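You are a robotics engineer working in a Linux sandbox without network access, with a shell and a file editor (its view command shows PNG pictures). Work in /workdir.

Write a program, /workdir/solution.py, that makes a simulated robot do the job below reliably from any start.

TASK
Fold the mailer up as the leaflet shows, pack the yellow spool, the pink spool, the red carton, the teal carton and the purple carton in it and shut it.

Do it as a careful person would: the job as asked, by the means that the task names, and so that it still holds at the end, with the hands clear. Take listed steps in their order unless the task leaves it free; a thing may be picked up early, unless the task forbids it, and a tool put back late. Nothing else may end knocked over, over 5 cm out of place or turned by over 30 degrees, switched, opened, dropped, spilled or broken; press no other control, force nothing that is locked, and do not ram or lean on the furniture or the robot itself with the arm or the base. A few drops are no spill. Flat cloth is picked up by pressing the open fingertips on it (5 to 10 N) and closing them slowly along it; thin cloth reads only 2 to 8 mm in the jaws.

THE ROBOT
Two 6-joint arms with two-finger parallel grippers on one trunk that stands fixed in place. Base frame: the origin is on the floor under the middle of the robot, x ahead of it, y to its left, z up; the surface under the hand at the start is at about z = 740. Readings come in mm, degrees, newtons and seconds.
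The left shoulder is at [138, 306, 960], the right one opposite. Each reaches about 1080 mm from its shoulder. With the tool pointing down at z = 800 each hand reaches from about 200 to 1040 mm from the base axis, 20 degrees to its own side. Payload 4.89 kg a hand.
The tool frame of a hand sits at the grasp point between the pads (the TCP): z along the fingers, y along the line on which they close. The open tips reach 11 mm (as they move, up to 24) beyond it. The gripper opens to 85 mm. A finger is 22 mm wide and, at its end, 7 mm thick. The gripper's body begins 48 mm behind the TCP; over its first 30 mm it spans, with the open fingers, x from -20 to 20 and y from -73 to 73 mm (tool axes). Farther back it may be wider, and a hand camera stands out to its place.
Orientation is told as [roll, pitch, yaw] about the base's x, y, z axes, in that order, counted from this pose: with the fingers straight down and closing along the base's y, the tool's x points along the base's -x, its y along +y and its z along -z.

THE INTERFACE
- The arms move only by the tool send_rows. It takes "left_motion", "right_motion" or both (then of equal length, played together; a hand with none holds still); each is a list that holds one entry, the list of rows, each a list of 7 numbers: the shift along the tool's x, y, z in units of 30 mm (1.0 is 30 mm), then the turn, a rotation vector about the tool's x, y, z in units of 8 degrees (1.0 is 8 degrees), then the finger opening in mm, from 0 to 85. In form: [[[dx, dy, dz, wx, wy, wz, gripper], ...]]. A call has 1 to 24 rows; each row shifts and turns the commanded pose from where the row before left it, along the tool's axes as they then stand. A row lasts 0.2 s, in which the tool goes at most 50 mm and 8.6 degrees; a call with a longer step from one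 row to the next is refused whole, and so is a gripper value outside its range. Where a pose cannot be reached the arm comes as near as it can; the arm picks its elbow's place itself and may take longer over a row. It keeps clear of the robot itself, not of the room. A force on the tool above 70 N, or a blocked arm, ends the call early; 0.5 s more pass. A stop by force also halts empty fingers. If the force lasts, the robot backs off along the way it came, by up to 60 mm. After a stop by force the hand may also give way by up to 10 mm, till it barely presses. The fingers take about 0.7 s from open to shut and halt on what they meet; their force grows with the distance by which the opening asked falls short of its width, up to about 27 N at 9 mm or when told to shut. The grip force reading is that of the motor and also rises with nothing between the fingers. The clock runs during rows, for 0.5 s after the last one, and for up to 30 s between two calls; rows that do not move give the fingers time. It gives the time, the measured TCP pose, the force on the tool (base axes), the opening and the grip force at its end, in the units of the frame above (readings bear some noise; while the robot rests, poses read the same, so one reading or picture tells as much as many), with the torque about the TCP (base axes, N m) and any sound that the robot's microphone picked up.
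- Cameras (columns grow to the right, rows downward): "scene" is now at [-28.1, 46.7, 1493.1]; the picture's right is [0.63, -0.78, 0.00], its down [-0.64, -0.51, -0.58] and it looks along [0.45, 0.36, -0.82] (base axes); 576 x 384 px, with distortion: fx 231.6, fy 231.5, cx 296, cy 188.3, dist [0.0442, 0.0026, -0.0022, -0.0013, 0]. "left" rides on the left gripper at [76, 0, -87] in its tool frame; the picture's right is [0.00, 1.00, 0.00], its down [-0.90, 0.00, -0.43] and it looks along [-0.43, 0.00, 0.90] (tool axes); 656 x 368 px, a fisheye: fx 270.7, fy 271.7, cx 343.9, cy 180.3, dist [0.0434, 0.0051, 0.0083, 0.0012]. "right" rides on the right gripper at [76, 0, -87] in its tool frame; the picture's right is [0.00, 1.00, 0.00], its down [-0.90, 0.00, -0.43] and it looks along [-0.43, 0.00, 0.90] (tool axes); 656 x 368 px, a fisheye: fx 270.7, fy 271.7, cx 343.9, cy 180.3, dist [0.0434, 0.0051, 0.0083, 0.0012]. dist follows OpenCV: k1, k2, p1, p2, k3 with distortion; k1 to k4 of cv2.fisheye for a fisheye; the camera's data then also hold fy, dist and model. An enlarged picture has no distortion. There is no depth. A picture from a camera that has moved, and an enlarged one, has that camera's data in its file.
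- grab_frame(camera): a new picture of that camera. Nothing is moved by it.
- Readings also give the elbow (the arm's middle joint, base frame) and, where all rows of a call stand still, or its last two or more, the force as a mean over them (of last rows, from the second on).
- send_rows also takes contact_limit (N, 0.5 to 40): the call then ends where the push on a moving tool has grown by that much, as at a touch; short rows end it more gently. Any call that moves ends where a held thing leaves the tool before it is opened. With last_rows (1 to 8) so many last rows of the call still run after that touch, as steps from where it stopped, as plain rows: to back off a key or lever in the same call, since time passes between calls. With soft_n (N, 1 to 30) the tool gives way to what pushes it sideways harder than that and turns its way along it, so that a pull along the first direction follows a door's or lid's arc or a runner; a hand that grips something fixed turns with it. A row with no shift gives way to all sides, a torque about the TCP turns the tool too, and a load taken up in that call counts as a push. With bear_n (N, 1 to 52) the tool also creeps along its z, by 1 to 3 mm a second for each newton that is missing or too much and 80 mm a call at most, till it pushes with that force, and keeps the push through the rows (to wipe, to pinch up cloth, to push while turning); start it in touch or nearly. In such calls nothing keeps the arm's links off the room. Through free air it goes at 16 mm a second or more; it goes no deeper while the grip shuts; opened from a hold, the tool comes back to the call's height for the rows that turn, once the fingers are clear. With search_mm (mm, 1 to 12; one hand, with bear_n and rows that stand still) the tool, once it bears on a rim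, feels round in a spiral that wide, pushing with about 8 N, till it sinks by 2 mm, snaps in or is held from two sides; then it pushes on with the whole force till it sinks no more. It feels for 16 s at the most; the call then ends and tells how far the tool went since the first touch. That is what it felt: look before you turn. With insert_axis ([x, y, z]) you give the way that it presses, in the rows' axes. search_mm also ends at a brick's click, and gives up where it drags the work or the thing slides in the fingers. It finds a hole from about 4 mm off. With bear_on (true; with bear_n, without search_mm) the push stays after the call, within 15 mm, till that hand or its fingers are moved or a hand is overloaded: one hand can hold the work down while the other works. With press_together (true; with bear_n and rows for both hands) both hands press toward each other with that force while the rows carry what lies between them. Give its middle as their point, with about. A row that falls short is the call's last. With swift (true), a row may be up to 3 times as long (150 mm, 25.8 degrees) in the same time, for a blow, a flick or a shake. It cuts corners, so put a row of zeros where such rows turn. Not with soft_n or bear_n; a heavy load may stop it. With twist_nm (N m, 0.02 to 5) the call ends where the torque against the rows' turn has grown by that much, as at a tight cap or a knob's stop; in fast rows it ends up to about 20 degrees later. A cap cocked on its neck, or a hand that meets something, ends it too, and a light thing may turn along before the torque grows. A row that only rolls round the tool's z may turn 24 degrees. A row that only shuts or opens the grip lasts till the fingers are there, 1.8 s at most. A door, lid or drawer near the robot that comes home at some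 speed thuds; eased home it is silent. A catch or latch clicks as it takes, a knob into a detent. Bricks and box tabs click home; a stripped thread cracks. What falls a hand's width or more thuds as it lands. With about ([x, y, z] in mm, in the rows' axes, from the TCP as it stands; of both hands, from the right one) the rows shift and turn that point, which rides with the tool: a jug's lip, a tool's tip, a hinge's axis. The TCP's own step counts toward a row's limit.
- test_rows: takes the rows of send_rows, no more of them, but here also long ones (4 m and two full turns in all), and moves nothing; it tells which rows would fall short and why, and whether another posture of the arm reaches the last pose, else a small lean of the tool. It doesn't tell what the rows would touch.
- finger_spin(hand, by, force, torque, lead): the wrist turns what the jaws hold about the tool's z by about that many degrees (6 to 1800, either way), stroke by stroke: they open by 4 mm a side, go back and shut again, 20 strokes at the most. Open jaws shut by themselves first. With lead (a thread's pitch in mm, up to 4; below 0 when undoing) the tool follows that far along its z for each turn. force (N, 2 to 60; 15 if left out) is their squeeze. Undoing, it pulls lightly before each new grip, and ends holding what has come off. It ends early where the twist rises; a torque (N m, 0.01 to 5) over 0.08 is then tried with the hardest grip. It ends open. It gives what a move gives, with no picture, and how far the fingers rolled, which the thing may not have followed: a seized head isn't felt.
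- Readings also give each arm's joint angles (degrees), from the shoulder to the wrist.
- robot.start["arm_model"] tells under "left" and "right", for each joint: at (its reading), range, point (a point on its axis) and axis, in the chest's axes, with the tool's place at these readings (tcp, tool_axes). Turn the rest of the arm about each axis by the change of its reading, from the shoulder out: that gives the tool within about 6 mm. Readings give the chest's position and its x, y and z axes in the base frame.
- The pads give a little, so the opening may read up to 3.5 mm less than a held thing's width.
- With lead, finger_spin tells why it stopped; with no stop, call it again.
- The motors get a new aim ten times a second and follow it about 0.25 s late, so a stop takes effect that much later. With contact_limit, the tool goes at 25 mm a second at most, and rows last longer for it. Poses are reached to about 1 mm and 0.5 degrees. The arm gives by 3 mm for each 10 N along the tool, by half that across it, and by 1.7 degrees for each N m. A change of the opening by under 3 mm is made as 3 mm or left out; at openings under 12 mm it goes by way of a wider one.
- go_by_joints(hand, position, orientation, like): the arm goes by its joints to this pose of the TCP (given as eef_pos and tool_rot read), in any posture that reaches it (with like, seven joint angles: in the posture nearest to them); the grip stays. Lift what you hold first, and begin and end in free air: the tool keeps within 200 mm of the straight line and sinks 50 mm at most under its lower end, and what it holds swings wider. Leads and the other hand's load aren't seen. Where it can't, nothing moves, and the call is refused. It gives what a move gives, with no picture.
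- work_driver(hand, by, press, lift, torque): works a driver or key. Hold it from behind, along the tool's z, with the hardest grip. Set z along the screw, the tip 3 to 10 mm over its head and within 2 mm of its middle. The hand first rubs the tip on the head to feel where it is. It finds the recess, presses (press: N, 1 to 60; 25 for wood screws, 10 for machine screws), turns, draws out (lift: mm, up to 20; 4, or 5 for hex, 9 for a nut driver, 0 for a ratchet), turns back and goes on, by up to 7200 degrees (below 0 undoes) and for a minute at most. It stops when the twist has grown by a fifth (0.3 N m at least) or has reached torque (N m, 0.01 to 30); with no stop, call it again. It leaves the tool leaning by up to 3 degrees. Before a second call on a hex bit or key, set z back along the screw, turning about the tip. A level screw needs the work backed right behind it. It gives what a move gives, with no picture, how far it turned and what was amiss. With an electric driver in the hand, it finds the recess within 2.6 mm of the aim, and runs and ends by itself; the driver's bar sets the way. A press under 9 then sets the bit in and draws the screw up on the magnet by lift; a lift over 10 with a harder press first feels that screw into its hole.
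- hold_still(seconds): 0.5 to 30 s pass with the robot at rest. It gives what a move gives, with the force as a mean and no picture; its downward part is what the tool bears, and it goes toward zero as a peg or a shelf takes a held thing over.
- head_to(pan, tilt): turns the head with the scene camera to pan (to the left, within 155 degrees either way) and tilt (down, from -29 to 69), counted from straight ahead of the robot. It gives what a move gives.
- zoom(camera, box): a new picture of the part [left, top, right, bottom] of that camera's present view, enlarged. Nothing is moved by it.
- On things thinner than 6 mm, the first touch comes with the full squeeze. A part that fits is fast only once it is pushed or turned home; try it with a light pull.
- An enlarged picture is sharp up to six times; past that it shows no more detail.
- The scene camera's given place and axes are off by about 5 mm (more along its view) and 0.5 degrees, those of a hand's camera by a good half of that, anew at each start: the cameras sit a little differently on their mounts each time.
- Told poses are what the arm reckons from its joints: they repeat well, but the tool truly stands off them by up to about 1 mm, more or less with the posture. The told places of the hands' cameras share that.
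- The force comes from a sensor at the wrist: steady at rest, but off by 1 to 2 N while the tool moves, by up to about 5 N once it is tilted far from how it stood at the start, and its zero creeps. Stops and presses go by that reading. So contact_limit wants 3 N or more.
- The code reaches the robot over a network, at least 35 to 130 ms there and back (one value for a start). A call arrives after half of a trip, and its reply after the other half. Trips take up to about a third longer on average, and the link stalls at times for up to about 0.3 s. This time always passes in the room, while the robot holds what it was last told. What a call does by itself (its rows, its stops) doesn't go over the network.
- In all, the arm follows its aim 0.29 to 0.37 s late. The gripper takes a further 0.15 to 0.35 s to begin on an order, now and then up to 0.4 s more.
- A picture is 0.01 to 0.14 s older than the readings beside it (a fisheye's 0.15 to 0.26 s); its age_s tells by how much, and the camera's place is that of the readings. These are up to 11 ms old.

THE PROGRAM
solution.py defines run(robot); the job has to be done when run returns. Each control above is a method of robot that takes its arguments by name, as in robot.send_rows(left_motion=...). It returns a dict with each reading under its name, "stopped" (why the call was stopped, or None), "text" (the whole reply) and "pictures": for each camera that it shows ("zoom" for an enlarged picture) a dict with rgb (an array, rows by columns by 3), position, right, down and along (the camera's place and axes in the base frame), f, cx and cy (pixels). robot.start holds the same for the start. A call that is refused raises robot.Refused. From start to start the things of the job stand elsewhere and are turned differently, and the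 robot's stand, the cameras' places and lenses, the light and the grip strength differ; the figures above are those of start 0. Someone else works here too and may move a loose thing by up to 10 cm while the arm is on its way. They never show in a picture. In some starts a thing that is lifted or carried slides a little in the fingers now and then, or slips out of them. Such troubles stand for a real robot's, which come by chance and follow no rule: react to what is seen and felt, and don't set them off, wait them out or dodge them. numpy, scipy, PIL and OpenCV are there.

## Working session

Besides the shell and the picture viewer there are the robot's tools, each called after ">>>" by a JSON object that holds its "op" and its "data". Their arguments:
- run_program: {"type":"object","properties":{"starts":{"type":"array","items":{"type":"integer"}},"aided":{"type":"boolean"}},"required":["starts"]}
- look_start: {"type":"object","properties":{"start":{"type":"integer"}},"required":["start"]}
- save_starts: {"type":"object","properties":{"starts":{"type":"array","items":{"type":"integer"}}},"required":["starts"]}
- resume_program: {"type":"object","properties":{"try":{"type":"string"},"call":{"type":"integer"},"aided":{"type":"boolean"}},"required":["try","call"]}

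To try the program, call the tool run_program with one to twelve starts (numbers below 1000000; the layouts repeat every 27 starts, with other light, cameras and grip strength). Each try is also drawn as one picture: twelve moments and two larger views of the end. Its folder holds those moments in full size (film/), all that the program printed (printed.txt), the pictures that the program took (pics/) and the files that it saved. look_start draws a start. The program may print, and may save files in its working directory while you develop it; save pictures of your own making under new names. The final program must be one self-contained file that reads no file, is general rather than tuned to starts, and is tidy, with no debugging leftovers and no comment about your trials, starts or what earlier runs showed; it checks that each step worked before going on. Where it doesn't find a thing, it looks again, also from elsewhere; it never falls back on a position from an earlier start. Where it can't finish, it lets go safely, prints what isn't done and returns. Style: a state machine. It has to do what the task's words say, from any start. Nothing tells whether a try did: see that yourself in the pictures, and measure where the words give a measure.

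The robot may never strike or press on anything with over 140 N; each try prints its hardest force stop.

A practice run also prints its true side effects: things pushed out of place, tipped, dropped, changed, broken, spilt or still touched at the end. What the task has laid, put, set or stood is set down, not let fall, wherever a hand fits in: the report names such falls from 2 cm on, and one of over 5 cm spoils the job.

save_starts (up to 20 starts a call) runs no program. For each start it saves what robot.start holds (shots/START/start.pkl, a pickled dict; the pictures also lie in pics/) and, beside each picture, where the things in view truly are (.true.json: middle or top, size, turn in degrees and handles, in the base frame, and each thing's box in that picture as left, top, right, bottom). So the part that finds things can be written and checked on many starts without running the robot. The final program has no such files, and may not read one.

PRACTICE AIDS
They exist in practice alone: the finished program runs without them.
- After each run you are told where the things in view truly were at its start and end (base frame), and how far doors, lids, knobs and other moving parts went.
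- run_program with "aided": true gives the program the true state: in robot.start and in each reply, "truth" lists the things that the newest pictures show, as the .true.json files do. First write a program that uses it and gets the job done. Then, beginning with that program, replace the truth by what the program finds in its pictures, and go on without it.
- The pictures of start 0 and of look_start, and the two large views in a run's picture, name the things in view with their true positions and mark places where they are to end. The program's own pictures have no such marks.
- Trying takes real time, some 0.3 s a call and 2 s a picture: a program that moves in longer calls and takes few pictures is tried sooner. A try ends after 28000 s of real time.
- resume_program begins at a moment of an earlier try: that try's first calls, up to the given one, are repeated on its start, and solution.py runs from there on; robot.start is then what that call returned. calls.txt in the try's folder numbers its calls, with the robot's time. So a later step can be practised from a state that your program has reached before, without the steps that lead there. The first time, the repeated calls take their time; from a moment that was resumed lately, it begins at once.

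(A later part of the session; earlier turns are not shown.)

>>> {"op": "run_program", "data": {"starts": [237,302,306,309,311,313,315,317,321,325], "aided": true}}

```text
start 237: the program ran to its end; ended at 968 s after 558 calls; force stops 0; side effects: none; picture: runs/063_start237/film.png
truly, at the start (base frame, mm): mailer middle [694.0, -53.0, 741.0], turned -128.0 degrees; yellow spool middle [907.0, 35.0, 748.0], turned -155.0 degrees; mailer inside top [695.0, -54.0, 743.0], turned -128.0 degrees; pink spool middle [817.0, 191.0, 748.0], turned 136.0 degrees; red carton middle [444.0, -71.0, 748.0], turned -97.0 degrees; teal carton middle [473.0, -277.0, 748.0], turned 106.0 degrees; purple carton middle [539.0, -218.0, 748.0], turned -178.0 degrees; mailer inner wall middle [575.0, 39.0, 741.0], turned to -0.0 degrees (shut 90.0, open 0.0); mailer wall top middle [596.0, 22.0, 741.0], turned to -0.0 degrees (shut 90.0, open 0.0); mailer right side middle [617.0, -153.0, 741.0], turned to 0.0 degrees (shut 90.0, open 0.0); mailer right back ear middle [693.0, -210.0, 741.0], turned to 0.0 degrees (shut 90.0, open 0.0); mailer left front ear middle [693.0, 106.0, 741.0], turned to -0.0 degrees (shut 90.0, open 0.0); mailer front wall middle [618.0, 5.0, 741.0], turned to -0.0 degrees (shut 90.0, open 0.0); mailer right front ear middle [540.0, -93.0, 741.0], turned to -0.0 degrees (shut 90.0, open 0.0); mailer right lid wing middle [774.0, -259.0, 741.0], turned to 0.0 degrees (shut 90.0, open 0.0); light switch rocker middle [943.0, -307.0, 1243.0], turned to 7.0 degrees (shut -7.0, open 7.0)
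truly, at the end (base frame, mm): mailer middle [598.0, -75.0, 741.0], turned -113.0 degrees
truly, parts that move: mailer inner wall turns from 90 (shut) to 0 (open) degrees: -0 at the start, -0 to 109.4 on the way, 86.7 at the end; mailer wall top turns from 90 (shut) to 0 (open) degrees: -0 at the start, -0 to 97.4 on the way, 92.5 at the end; mailer right side turns from 90 (shut) to 0 (open) degrees: 0 at the start, 0 to 157.5 on the way, 90 at the end; mailer right back ear turns from 90 (shut) to 0 (open) degrees: 0 at the start, -67.7 to 164.7 on the way, 89.4 at the end; mailer left front ear turns from 90 (shut) to 0 (open) degrees: -0 at the start, -61.1 to 145.5 on the way, 89.6 at the end; mailer front wall turns from 90 (shut) to 0 (open) degrees: -0 at the start, -0.1 to 90.7 on the way, 89.4 at the end; mailer right front ear turns from 90 (shut) to 0 (open) degrees: -0 at the start, -67.7 to 145.2 on the way, 89.6 at the end; mailer right lid wing turns from 90 (shut) to 0 (open) degrees: 0 at the start, 0 to 159.2 on the way, 92.3 at the end
Trouble trying to pack the things: dropped.
Trouble trying to pack the things: dropped.
Trouble trying to make room to work: stopped in row 1 (left hand): the held thing left the tool; the commanded pose is now the measured one.

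start 302: the program ran to its end; ended at 1067 s after 601 calls; force stops 0; side effects: red carton was let fall 5 cm into its place; picture: runs/063_start302/film.png
truly, at the start (base frame, mm): mailer middle [427.0, 375.0, 741.0], turned -94.0 degrees; yellow spool middle [429.0, 692.0, 748.0], turned 7.0 degrees; mailer inside top [429.0, 375.0, 743.0], turned -94.0 degrees; pink spool middle [294.0, 643.0, 748.0], turned -54.0 degrees; red carton middle [362.0, 133.0, 748.0], turned 16.0 degrees; teal carton middle [453.0, 112.0, 748.0], turned -51.0 degrees; purple carton middle [691.0, 163.0, 748.0], turned 179.0 degrees; mailer right back ear middle [515.0, 244.0, 741.0], turned to 0.0 degrees (shut 90.0, open 0.0); mailer right lid wing middle [609.0, 248.0, 741.0], turned to 0.0 degrees (shut 90.0, open 0.0); mailer right side middle [420.0, 249.0, 741.0], turned to 0.0 degrees (shut 90.0, open 0.0); bell sinker middle [405.0, 960.0, 753.0], turned -90.0 degrees; bell sinker middle [405.0, 1030.0, 753.0], turned -90.0 degrees; bell sinker middle [405.0, 1100.0, 753.0], turned -90.0 degrees; mailer right front ear middle [322.0, 256.0, 741.0], turned to -0.0 degrees (shut 90.0, open 0.0); mailer lid middle [613.0, 363.0, 741.0], turned to -0.0 degrees (shut 90.0, open 0.0); mailer back wall middle [523.0, 369.0, 741.0], turned to -0.0 degrees (shut 90.0, open 0.0)
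truly, at the end (base frame, mm): mailer middle [482.0, 152.0, 741.0], turned -90.0 degrees
truly, parts that move: mailer right back ear turns from 90 (shut) to 0 (open) degrees: 0 at the start, -71.9 to 165.4 on the way, 90.7 at the end; mailer right lid wing turns from 90 (shut) to 0 (open) degrees: 0 at the start, 0 to 161.8 on the way, 93.8 at the end; mailer right side turns from 90 (shut) to 0 (open) degrees: 0 at the start, 0 to 158.8 on the way, 90 at the end; mailer right front ear turns from 90 (shut) to 0 (open) degrees: -0 at the start, -72 to 143.9 on the way, 89.6 at the end; mailer lid turns from 90 (shut) to 0 (open) degrees: -0 at the start, -0 to 91.6 on the way, 91.6 at the end; mailer back wall turns from 90 (shut) to 0 (open) degrees: -0 at the start, -0.1 to 90.7 on the way, 87.4 at the end; mailer left front ear turns from 90 (shut) to 0 (open) degrees: -0 at the start, -67.9 to 146 on the way, 89.6 at the end; mailer left side turns from 90 (shut) to 0 (open) degrees: 0 at the start, 0 to 157.6 on the way, 90 at the end
Trouble trying to pack the things: dropped.
Trouble trying to pack the things: dropped.
Trouble trying to pack the things: dropped.
Trouble trying to pack the things: dropped.

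start 306: the program ran to its end; ended at 1223 s after 664 calls; force stops 0; side effects: purple carton was let fall 4 cm into its place; picture: runs/063_start306/film.png
truly, at the start (base frame, mm): mailer middle [722.0, -98.0, 741.0], turned -112.0 degrees; yellow spool middle [734.0, 134.0, 748.0], turned 34.0 degrees; mailer inside top [723.0, -99.0, 743.0], turned -112.0 degrees; pink spool middle [786.0, 273.0, 748.0], turned -106.0 degrees; red carton middle [417.0, -195.0, 748.0], turned -58.0 degrees; teal carton middle [429.0, -308.0, 748.0], turned -12.0 degrees; purple carton middle [473.0, -82.0, 748.0], turned 134.0 degrees; mailer left front ear middle [678.0, 55.0, 741.0], turned to -0.0 degrees (shut 90.0, open 0.0); mailer right front ear middle [585.0, -178.0, 741.0], turned to -0.0 degrees (shut 90.0, open 0.0); mailer right side middle [675.0, -215.0, 741.0], turned to 0.0 degrees (shut 90.0, open 0.0); mailer inner wall middle [583.0, -42.0, 741.0], turned to -0.0 degrees (shut 90.0, open 0.0); mailer wall top middle [608.0, -52.0, 741.0], turned to -0.0 degrees (shut 90.0, open 0.0); mailer front wall middle [633.0, -62.0, 741.0], turned to -0.0 degrees (shut 90.0, open 0.0); mailer right back ear middle [764.0, -250.0, 741.0], turned to 0.0 degrees (shut 90.0, open 0.0); mailer left side middle [769.0, 19.0, 741.0], turned to 0.0 degrees (shut 90.0, open 0.0); mailer right lid wing middle [855.0, -275.0, 741.0], turned to 0.0 degrees (shut 90.0, open 0.0)
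truly, at the end (base frame, mm): mailer middle [609.0, -113.0, 741.0], turned -99.0 degrees
truly, parts that move: mailer left front ear turns from 90 (shut) to 0 (open) degrees: -0 at the start, -67 to 144.2 on the way, 89.6 at the end; mailer right front ear turns from 90 (shut) to 0 (open) degrees: -0 at the start, -62.8 to 145.5 on the way, 89.6 at the end; mailer right side turns from 90 (shut) to 0 (open) degrees: 0 at the start, 0 to 156 on the way, 89.6 at the end; mailer inner wall turns from 90 (shut) to 0 (open) degrees: -0 at the start, -0 to 108.5 on the way, 87 at the end; mailer wall top turns from 90 (shut) to 0 (open) degrees: -0 at the start, -0 to 97.5 on the way, 92.2 at the end; mailer front wall turns from 90 (shut) to 0 (open) degrees: -0 at the start, -0.1 to 90.7 on the way, 89.4 at the end; mailer right back ear turns from 90 (shut) to 0 (open) degrees: 0 at the start, -62.8 to 164.2 on the way, 89.4 at the end; mailer left side turns from 90 (shut) to 0 (open) degrees: 0 at the start, 0 to 157.3 on the way, 90 at the end
Trouble trying to pack the things: dropped.
Trouble trying to pack the things: dropped.
Trouble trying to pack the things: dropped.
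Trouble trying to pack the things: dropped.
Trouble trying to make room to work: the pink spool cannot be gripped.

start 309: the program ran to its end; ended at 999 s after 540 calls; force stops 0; side effects: none; picture: runs/063_start309/film.png
truly, at the start (base frame, mm): mailer middle [587.0, 353.0, 741.0], turned -54.0 degrees; yellow spool middle [507.0, 595.0, 748.0], turned -47.0 degrees; mailer inside top [588.0, 354.0, 743.0], turned -54.0 degrees; pink spool middle [371.0, 529.0, 748.0], turned -120.0 degrees; red carton middle [579.0, 55.0, 748.0], turned -107.0 degrees; teal carton middle [431.0, 72.0, 748.0], turned 156.0 degrees; purple carton middle [758.0, 126.0, 748.0], turned -62.0 degrees; mailer left front ear middle [434.0, 397.0, 741.0], turned to -0.0 degrees (shut 90.0, open 0.0); mailer left side middle [513.0, 455.0, 741.0], turned to 0.0 degrees (shut 90.0, open 0.0); mailer right front ear middle [582.0, 194.0, 741.0], turned to -0.0 degrees (shut 90.0, open 0.0); mailer inner wall middle [466.0, 265.0, 741.0], turned to -0.0 degrees (shut 90.0, open 0.0); mailer wall top middle [487.0, 281.0, 741.0], turned to -0.0 degrees (shut 90.0, open 0.0); mailer left back ear middle [590.0, 510.0, 741.0], turned to 0.0 degrees (shut 90.0, open 0.0); mailer front wall middle [509.0, 297.0, 741.0], turned to -0.0 degrees (shut 90.0, open 0.0); mailer right side middle [661.0, 251.0, 741.0], turned to 0.0 degrees (shut 90.0, open 0.0); mailer back wall middle [664.0, 409.0, 741.0], turned to -0.0 degrees (shut 90.0, open 0.0)
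truly, at the end (base frame, mm): 
truly, parts that move: mailer left front ear turns from 90 (shut) to 0 (open) degrees: -0 at the start, -68.2 to 146 on the way, 89.6 at the end; mailer left side turns from 90 (shut) to 0 (open) degrees: 0 at the start, 0 to 157.7 on the way, 90 at the end; mailer right front ear turns from 90 (shut) to 0 (open) degrees: -0 at the start, -62.2 to 145.4 on the way, 89.6 at the end; mailer inner wall turns from 90 (shut) to 0 (open) degrees: -0 at the start, -0 to 109.4 on the way, 85.2 at the end; mailer wall top turns from 90 (shut) to 0 (open) degrees: -0 at the start, -0 to 96.9 on the way, 93.9 at the end; mailer left back ear turns from 90 (shut) to 0 (open) degrees: 0 at the start, -68.2 to 165.6 on the way, 89.4 at the end; mailer front wall turns from 90 (shut) to 0 (open) degrees: -0 at the start, -0.1 to 90.6 on the way, 89.4 at the end; mailer right side turns from 90 (shut) to 0 (open) degrees: 0 at the start, 0 to 155.8 on the way, 89.9 at the end
Trouble trying to pack the things: dropped.
Trouble trying to pack the things: dropped.

start 311: the program ran to its end; ended at 458 s after 304 calls; force stops 0; side effects: none; picture: runs/063_start311/film.png
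truly, at the start (base frame, mm): mailer middle [426.0, 31.0, 741.0], turned -87.0 degrees; yellow spool middle [545.0, 274.0, 748.0], turned 2.0 degrees; mailer inside top [428.0, 31.0, 743.0], turned -87.0 degrees; pink spool middle [309.0, 229.0, 748.0], turned -6.0 degrees; red carton middle [454.0, -235.0, 748.0], turned -16.0 degrees; teal carton middle [367.0, -307.0, 748.0], turned 8.0 degrees; purple carton middle [548.0, -317.0, 748.0], turned 27.0 degrees; mailer left back ear middle [515.0, 161.0, 741.0], turned to 0.0 degrees (shut 90.0, open 0.0); mailer left lid wing middle [609.0, 155.0, 741.0], turned to 0.0 degrees (shut 90.0, open 0.0); mailer back wall middle [522.0, 36.0, 741.0], turned to -0.0 degrees (shut 90.0, open 0.0); mailer lid middle [612.0, 40.0, 741.0], turned to -0.0 degrees (shut 90.0, open 0.0); mailer left side middle [420.0, 156.0, 741.0], turned to 0.0 degrees (shut 90.0, open 0.0); mailer right lid wing middle [621.0, -75.0, 741.0], turned to 0.0 degrees (shut 90.0, open 0.0); mailer lid flap middle [698.0, 44.0, 741.0], turned to 0.0 degrees (shut 90.0, open 0.0); mailer right back ear middle [527.0, -90.0, 741.0], turned to 0.0 degrees (shut 90.0, open 0.0); mailer left front ear middle [322.0, 151.0, 741.0], turned to -0.0 degrees (shut 90.0, open 0.0)
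truly, at the end (base frame, mm): mailer middle [467.0, -68.0, 742.0], turned -80.0 degrees; yellow spool middle [545.0, 274.0, 748.0], turned 2.0 degrees; mailer inside top [468.0, -67.0, 743.0], turned -80.0 degrees; pink spool middle [309.0, 229.0, 748.0], turned -6.0 degrees; red carton middle [450.0, -371.0, 748.0], turned -16.0 degrees; teal carton middle [367.0, -307.0, 748.0], turned 8.0 degrees; purple carton middle [548.0, -317.0, 748.0], turned 27.0 degrees; bell sinker middle [405.0, 510.0, 753.0], turned -90.0 degrees; bell sinker middle [405.0, 580.0, 753.0], turned -90.0 degrees; red bead pot middle [515.0, 510.0, 753.0], turned -90.0 degrees; mailer left front ear middle [356.0, 33.0, 767.0], turned to -39.6 degrees (shut 90.0, open 0.0); mailer right front ear middle [395.0, -199.0, 765.0], turned to -29.6 degrees (shut 90.0, open 0.0); blue swivel pot middle [515.0, 580.0, 753.0], turned -90.0 degrees; mailer left side middle [449.0, 30.0, 766.0], turned to 94.5 degrees (shut 90.0, open 0.0); bell sinker middle [405.0, 650.0, 753.0], turned -90.0 degrees
truly, parts that move: mailer left back ear turns from 90 (shut) to 0 (open) degrees: 0 at the start, -70.7 to 0 on the way, -39.6 at the end; mailer left lid wing turns from 90 (shut) to 0 (open) degrees: 0 at the start, 0 to 0 on the way, 0 at the end; mailer back wall turns from 90 (shut) to 0 (open) degrees: -0 at the start, -0 to -0 on the way, 0 at the end; mailer lid turns from 90 (shut) to 0 (open) degrees: -0 at the start, -0 to -0 on the way, -0 at the end; mailer left side turns from 90 (shut) to 0 (open) degrees: 0 at the start, 0 to 158.3 on the way, 94.5 at the end; mailer right lid wing turns from 90 (shut) to 0 (open) degrees: 0 at the start, 0 to 0 on the way, 0 at the end; mailer lid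 flap turns from 90 (shut) to 0 (open) degrees: 0 at the start, 0 to 0 on the way, 0 at the end; mailer right back ear turns from 90 (shut) to 0 (open) degrees: 0 at the start, -60.8 to 0 on the way, -29.6 at the end
Trouble trying to fold up the sides: the card has sprung back.
Trouble trying to fold up the sides: the card has sprung back.
Trouble trying to fold up the sides: the card has sprung back.
Trouble trying to fold up the sides: the card has sprung back.
Trouble trying to fold up the sides: the card has sprung back.
Trouble trying to fold up the sides: the card has sprung back.
Not done: fold up the sides, fold in the ears, roll over the front wall and lock its tabs, crease the wings, crease the flap, fold up the back wall, pack the things, shut the lid.

start 313: the program ran to its end; ended at 1354 s after 759 calls; force stops 0; side effects: yellow spool was let fall 4 cm into its place; pink spool was let fall 5 cm into its place; purple carton was let fall 5 cm into its place; picture: runs/063_start313/film.png
truly, at the start (base frame, mm): mailer middle [688.0, 101.0, 741.0], turned -168.0 degrees; yellow spool middle [829.0, 326.0, 748.0], turned 63.0 degrees; mailer inside top [689.0, 100.0, 743.0], turned -168.0 degrees; pink spool middle [886.0, 236.0, 748.0], turned 164.0 degrees; red carton middle [536.0, -312.0, 748.0], turned 178.0 degrees; teal carton middle [418.0, 47.0, 748.0], turned 143.0 degrees; purple carton middle [609.0, -250.0, 748.0], turned -73.0 degrees; mailer lid flap middle [744.0, -165.0, 741.0], turned to 0.0 degrees (shut 90.0, open 0.0); mailer right lid wing middle [615.0, -107.0, 741.0], turned to 0.0 degrees (shut 90.0, open 0.0); mailer lid middle [727.0, -81.0, 741.0], turned to -0.0 degrees (shut 90.0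, open 0.0); mailer inner wall middle [658.0, 248.0, 741.0], turned to -0.0 degrees (shut 90.0, open 0.0); mailer wall top middle [663.0, 222.0, 741.0], turned to -0.0 degrees (shut 90.0, open 0.0); mailer left front ear middle [791.0, 223.0, 741.0], turned to -0.0 degrees (shut 90.0, open 0.0); mailer front wall middle [669.0, 195.0, 741.0], turned to -0.0 degrees (shut 90.0, open 0.0); mailer left lid wing middle [840.0, -60.0, 741.0], turned to 0.0 degrees (shut 90.0, open 0.0); mailer right back ear middle [585.0, -18.0, 741.0], turned to 0.0 degrees (shut 90.0, open 0.0)
truly, at the end (base frame, mm): mailer middle [581.0, -17.0, 741.0], turned -114.0 degrees; yellow spool middle [604.0, 39.0, 751.0], turned -81.0 degrees; mailer inside top [582.0, -17.0, 743.0], turned -114.0 degrees; pink spool middle [586.0, -100.0, 751.0], turned 21.0 degrees; red carton middle [589.0, -17.0, 751.0], turned -116.0 degrees; teal carton middle [546.0, -2.0, 751.0], turned 64.0 degrees; purple carton middle [623.0, -36.0, 751.0], turned -113.0 degrees
truly, parts that move: mailer lid flap turns from 90 (shut) to 0 (open) degrees: 0 at the start, 0 to 93.2 on the way, 50.3 at the end; mailer right lid wing turns from 90 (shut) to 0 (open) degrees: 0 at the start, 0 to 155.7 on the way, 90.2 at the end; mailer lid turns from 90 (shut) to 0 (open) degrees: -0 at the start, -0.2 to 9.9 on the way, -0.2 at the end; mailer inner wall turns from 90 (shut) to 0 (open) degrees: -0 at the start, -0 to 126.9 on the way, 98 at the end; mailer wall top turns from 90 (shut) to 0 (open) degrees: -0 at the start, -0 to 83.3 on the way, 81.1 at the end; mailer left front ear turns from 90 (shut) to 0 (open) degrees: -0 at the start, -67.2 to 144.6 on the way, 89.6 at the end; mailer front wall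 turns from 90 (shut) to 0 (open) degrees: -0 at the start, -0.1 to 90.6 on the way, 89.5 at the end; mailer left lid wing turns from 90 (shut) to 0 (open) degrees: 0 at the start, 0 to 159.2 on the way, 92.3 at the end
Trouble trying to pack the things: dropped.
Trouble trying to pack the things: dropped.
Trouble trying to pack the things: dropped.
Trouble trying to make room to work: the teal carton cannot be gripped.
Trouble trying to make room to work: the teal carton cannot be gripped.
Trouble trying to make room to work: the teal carton cannot be gripped.
Trouble trying to make room to work: the teal carton cannot be gripped.
Trouble trying to pack the things: dropped.
Trouble trying to pack the things: dropped.
Trouble trying to make room to work: the pink spool cannot be gripped.
Trouble trying to make room to work: the pink spool cannot be gripped.
Not done: pack the things, shut the lid.

start 315: the program ran to its end; ended at 968 s after 535 calls; force stops 0; side effects: none; picture: runs/063_start315/film.png
truly, at the start (base frame, mm): mailer middle [459.0, 306.0, 741.0], turned -86.0 degrees; yellow spool middle [375.0, 648.0, 748.0], turned -83.0 degrees; mailer inside top [461.0, 306.0, 743.0], turned -86.0 degrees; pink spool middle [503.0, 623.0, 748.0], turned -151.0 degrees; red carton middle [471.0, 1.0, 748.0], turned 123.0 degrees; teal carton middle [429.0, 100.0, 748.0], turned -44.0 degrees; purple carton middle [619.0, 100.0, 748.0], turned -152.0 degrees; mailer right back ear middle [564.0, 188.0, 741.0], turned to 0.0 degrees (shut 90.0, open 0.0); mailer right side middle [469.0, 181.0, 741.0], turned to 0.0 degrees (shut 90.0, open 0.0); mailer right lid wing middle [657.0, 206.0, 741.0], turned to 0.0 degrees (shut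 90.0, open 0.0); mailer left side middle [450.0, 431.0, 741.0], turned to 0.0 degrees (shut 90.0, open 0.0); mailer right front ear middle [372.0, 173.0, 741.0], turned to -0.0 degrees (shut 90.0, open 0.0); mailer left back ear middle [545.0, 439.0, 741.0], turned to 0.0 degrees (shut 90.0, open 0.0); mailer left front ear middle [353.0, 424.0, 741.0], turned to -0.0 degrees (shut 90.0, open 0.0); mailer back wall middle [555.0, 313.0, 741.0], turned to -0.0 degrees (shut 90.0, open 0.0); leaflet middle [738.0, 774.0, 873.0], turned -102.0 degrees
truly, at the end (base frame, mm): mailer middle [519.0, 231.0, 741.0], turned -79.0 degrees; mailer left lid wing middle [504.0, 326.0, 774.0], turned to 92.1 degrees (shut 90.0, open 0.0); mailer left side middle [500.0, 331.0, 766.0], turned to 89.2 degrees (shut 90.0, open 0.0)
truly, parts that move: mailer right back ear turns from 90 (shut) to 0 (open) degrees: 0 at the start, -56.1 to 165.7 on the way, 90.1 at the end; mailer right side turns from 90 (shut) to 0 (open) degrees: 0 at the start, 0 to 154 on the way, 89.2 at the end; mailer right lid wing turns from 90 (shut) to 0 (open) degrees: 0 at the start, 0 to 157.4 on the way, 91.3 at the end; mailer left side turns from 90 (shut) to 0 (open) degrees: 0 at the start, 0 to 157.6 on the way, 89.2 at the end; mailer right front ear turns from 90 (shut) to 0 (open) degrees: -0 at the start, -56.1 to 145.3 on the way, 89.6 at the end; mailer left back ear turns from 90 (shut) to 0 (open) degrees: 0 at the start, -68.1 to 164.1 on the way, 90 at the end; mailer left front ear turns from 90 (shut) to 0 (open) degrees: -0 at the start, -68.1 to 145.4 on the way, 89.6 at the end; mailer back wall turns from 90 (shut) to 0 (open) degrees: -0 at the start, -0.7 to 90.7 on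 the way, 87.2 at the end
Trouble trying to pack the things: dropped.
Trouble trying to pack the things: dropped.
Trouble trying to make room to work: the yellow spool cannot be gripped.

start 317: the program ran to its end; ended at 890 s after 509 calls; force stops 0; side effects: none; picture: runs/063_start317/film.png
truly, at the start (base frame, mm): mailer middle [681.0, 124.0, 741.0], turned -132.0 degrees; yellow spool middle [789.0, 344.0, 748.0], turned 162.0 degrees; mailer inside top [682.0, 122.0, 743.0], turned -132.0 degrees; pink spool middle [953.0, 248.0, 748.0], turned 19.0 degrees; red carton middle [510.0, -73.0, 748.0], turned 112.0 degrees; teal carton middle [348.0, -33.0, 748.0], turned -21.0 degrees; purple carton middle [639.0, -119.0, 748.0], turned -159.0 degrees; mailer left front ear middle [692.0, 282.0, 741.0], turned to -0.0 degrees (shut 90.0, open 0.0); mailer inner wall middle [569.0, 224.0, 741.0], turned to -0.0 degrees (shut 90.0, open 0.0); mailer right lid wing middle [744.0, -89.0, 741.0], turned to 0.0 degrees (shut 90.0, open 0.0); mailer right back ear middle [667.0, -33.0, 741.0], turned to 0.0 degrees (shut 90.0, open 0.0); mailer wall top middle [589.0, 206.0, 741.0], turned to -0.0 degrees (shut 90.0, open 0.0); mailer front wall middle [609.0, 188.0, 741.0], turned to -0.0 degrees (shut 90.0, open 0.0); mailer right side middle [596.0, 30.0, 741.0], turned to 0.0 degrees (shut 90.0, open 0.0); mailer left side middle [765.0, 217.0, 741.0], turned to 0.0 degrees (shut 90.0, open 0.0); mailer lid middle [819.0, -1.0, 741.0], turned to -0.0 degrees (shut 90.0, open 0.0)
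truly, at the end (base frame, mm): mailer middle [603.0, 64.0, 741.0], turned -73.0 degrees
truly, parts that move: mailer left front ear turns from 90 (shut) to 0 (open) degrees: -0 at the start, -68 to 144.6 on the way, 89.6 at the end; mailer inner wall turns from 90 (shut) to 0 (open) degrees: -0 at the start, -0 to 108.7 on the way, 91 at the end; mailer right lid wing turns from 90 (shut) to 0 (open) degrees: 0 at the start, 0 to 156.9 on the way, 90.7 at the end; mailer right back ear turns from 90 (shut) to 0 (open) degrees: 0 at the start, -65.7 to 165.4 on the way, 89.4 at the end; mailer wall top turns from 90 (shut) to 0 (open) degrees: -0 at the start, -0 to 96.7 on the way, 88.1 at the end; mailer front wall turns from 90 (shut) to 0 (open) degrees: -0 at the start, -0.1 to 90.6 on the way, 89.4 at the end; mailer right side turns from 90 (shut) to 0 (open) degrees: 0 at the start, 0 to 157 on the way, 90 at the end; mailer left side turns from 90 (shut) to 0 (open) degrees: 0 at the start, 0 to 157.6 on the way, 90 at the end
Trouble trying to pack the things: dropped.

start 321: the program ran to its end; ended at 1390 s after 726 calls; force stops 0; side effects: purple carton was let fall 5 cm into its place; picture: runs/063_start321/film.png
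truly, at the start (base frame, mm): mailer middle [759.0, 49.0, 741.0], turned -148.0 degrees; yellow spool middle [975.0, 292.0, 748.0], turned -32.0 degrees; mailer inside top [760.0, 47.0, 743.0], turned -148.0 degrees; pink spool middle [869.0, 309.0, 748.0], turned 115.0 degrees; red carton middle [504.0, -26.0, 748.0], turned 44.0 degrees; teal carton middle [759.0, -300.0, 748.0], turned 88.0 degrees; purple carton middle [599.0, -134.0, 748.0], turned 145.0 degrees; mailer inner wall middle [680.0, 176.0, 741.0], turned to -0.0 degrees (shut 90.0, open 0.0); mailer right front ear middle [601.0, 65.0, 741.0], turned to -0.0 degrees (shut 90.0, open 0.0); mailer wall top middle [694.0, 153.0, 741.0], turned to -0.0 degrees (shut 90.0, open 0.0); mailer front wall middle [709.0, 130.0, 741.0], turned to -0.0 degrees (shut 90.0, open 0.0); mailer right side middle [653.0, -18.0, 741.0], turned to 0.0 degrees (shut 90.0, open 0.0); mailer right back ear middle [703.0, -98.0, 741.0], turned to 0.0 degrees (shut 90.0, open 0.0); mailer left front ear middle [814.0, 198.0, 741.0], turned to -0.0 degrees (shut 90.0, open 0.0); mailer right lid wing middle [762.0, -173.0, 741.0], turned to 0.0 degrees (shut 90.0, open 0.0)
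truly, at the end (base frame, mm): mailer right side middle [542.0, -165.0, 766.0], turned to 91.5 degrees (shut 90.0, open 0.0); mailer right lid wing middle [547.0, -162.0, 772.0], turned to 91.7 degrees (shut 90.0, open 0.0)
truly, parts that move: mailer inner wall turns from 90 (shut) to 0 (open) degrees: -0 at the start, -0 to 108.7 on the way, 89.9 at the end; mailer right front ear turns from 90 (shut) to 0 (open) degrees: -0 at the start, -62.8 to 143 on the way, 89.6 at the end; mailer wall top turns from 90 (shut) to 0 (open) degrees: -0 at the start, -0.1 to 96.7 on the way, 89.3 at the end; mailer front wall turns from 90 (shut) to 0 (open) degrees: -0 at the start, -0.1 to 90.7 on the way, 89.4 at the end; mailer right side turns from 90 (shut) to 0 (open) degrees: 0 at the start, 0 to 156 on the way, 91.5 at the end; mailer right back ear turns from 90 (shut) to 0 (open) degrees: 0 at the start, -62.8 to 163.8 on the way, 89.5 at the end; mailer left front ear turns from 90 (shut) to 0 (open) degrees: -0 at the start, -58.9 to 144.6 on the way, 89.6 at the end; mailer right lid wing turns from 90 (shut) to 0 (open) degrees: 0 at the start, 0 to 159.3 on the way, 91.7 at the end
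Trouble trying to pack the things: dropped.
Trouble trying to pack the things: dropped.
Trouble trying to pack the things: dropped.
Trouble trying to pack the things: dropped.
Trouble trying to pack the things: dropped.
Trouble trying to make room to work: stopped in row 1 (left hand): the held thing left the tool; the commanded pose is now the measured one.

start 325: the program ran to its end; ended at 1097 s after 620 calls; force stops 0; side effects: none; picture: runs/063_start325/film.png
truly, at the start (base frame, mm): mailer middle [646.0, -77.0, 741.0], turned -149.0 degrees; yellow spool middle [834.0, 93.0, 748.0], turned -141.0 degrees; mailer inside top [647.0, -79.0, 743.0], turned -149.0 degrees; pink spool middle [747.0, 142.0, 748.0], turned -74.0 degrees; red carton middle [392.0, -172.0, 748.0], turned -146.0 degrees; teal carton middle [480.0, -215.0, 748.0], turned 124.0 degrees; purple carton middle [436.0, -350.0, 748.0], turned -161.0 degrees; mailer left front ear middle [704.0, 71.0, 741.0], turned to -0.0 degrees (shut 90.0, open 0.0); mailer right lid wing middle [645.0, -299.0, 741.0], turned to 0.0 degrees (shut 90.0, open 0.0); mailer inner wall middle [569.0, 52.0, 741.0], turned to -0.0 degrees (shut 90.0, open 0.0); mailer wall top middle [583.0, 29.0, 741.0], turned to -0.0 degrees (shut 90.0, open 0.0); mailer front wall middle [597.0, 5.0, 741.0], turned to -0.0 degrees (shut 90.0, open 0.0); mailer lid flap middle [786.0, -311.0, 741.0], turned to 0.0 degrees (shut 90.0, open 0.0); mailer left side middle [754.0, -12.0, 741.0], turned to 0.0 degrees (shut 90.0, open 0.0); mailer right back ear middle [588.0, -223.0, 741.0], turned to 0.0 degrees (shut 90.0, open 0.0); mailer lid middle [742.0, -237.0, 741.0], turned to -0.0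 degrees (shut 90.0, open 0.0)
truly, at the end (base frame, mm): mailer middle [601.0, -115.0, 741.0], turned -98.0 degrees
truly, parts that move: mailer left front ear turns from 90 (shut) to 0 (open) degrees: -0 at the start, -60.9 to 146.4 on the way, 89.6 at the end; mailer right lid wing turns from 90 (shut) to 0 (open) degrees: 0 at the start, 0 to 159.4 on the way, 92.5 at the end; mailer inner wall turns from 90 (shut) to 0 (open) degrees: -0 at the start, -0 to 109.2 on the way, 92.2 at the end; mailer wall top turns from 90 (shut) to 0 (open) degrees: -0 at the start, -0 to 97.4 on the way, 86.9 at the end; mailer front wall turns from 90 (shut) to 0 (open) degrees: -0 at the start, -0.1 to 90.6 on the way, 89.4 at the end; mailer lid flap turns from 90 (shut) to 0 (open) degrees: 0 at the start, 0 to 105 on the way, 88 at the end; mailer left side turns from 90 (shut) to 0 (open) degrees: 0 at the start, 0 to 155.5 on the way, 90 at the end; mailer right back ear turns from 90 (shut) to 0 (open) degrees: 0 at the start, -63.1 to 163.6 on the way, 89.4 at the end
Trouble trying to pack the things: dropped.
Trouble trying to pack the things: dropped.
Trouble trying to pack the things: dropped.
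Trouble trying to pack the things: dropped.
Trouble trying to make room to work: stopped in row 10 (left hand): the held thing left the tool; the commanded pose is now the measured one.
```

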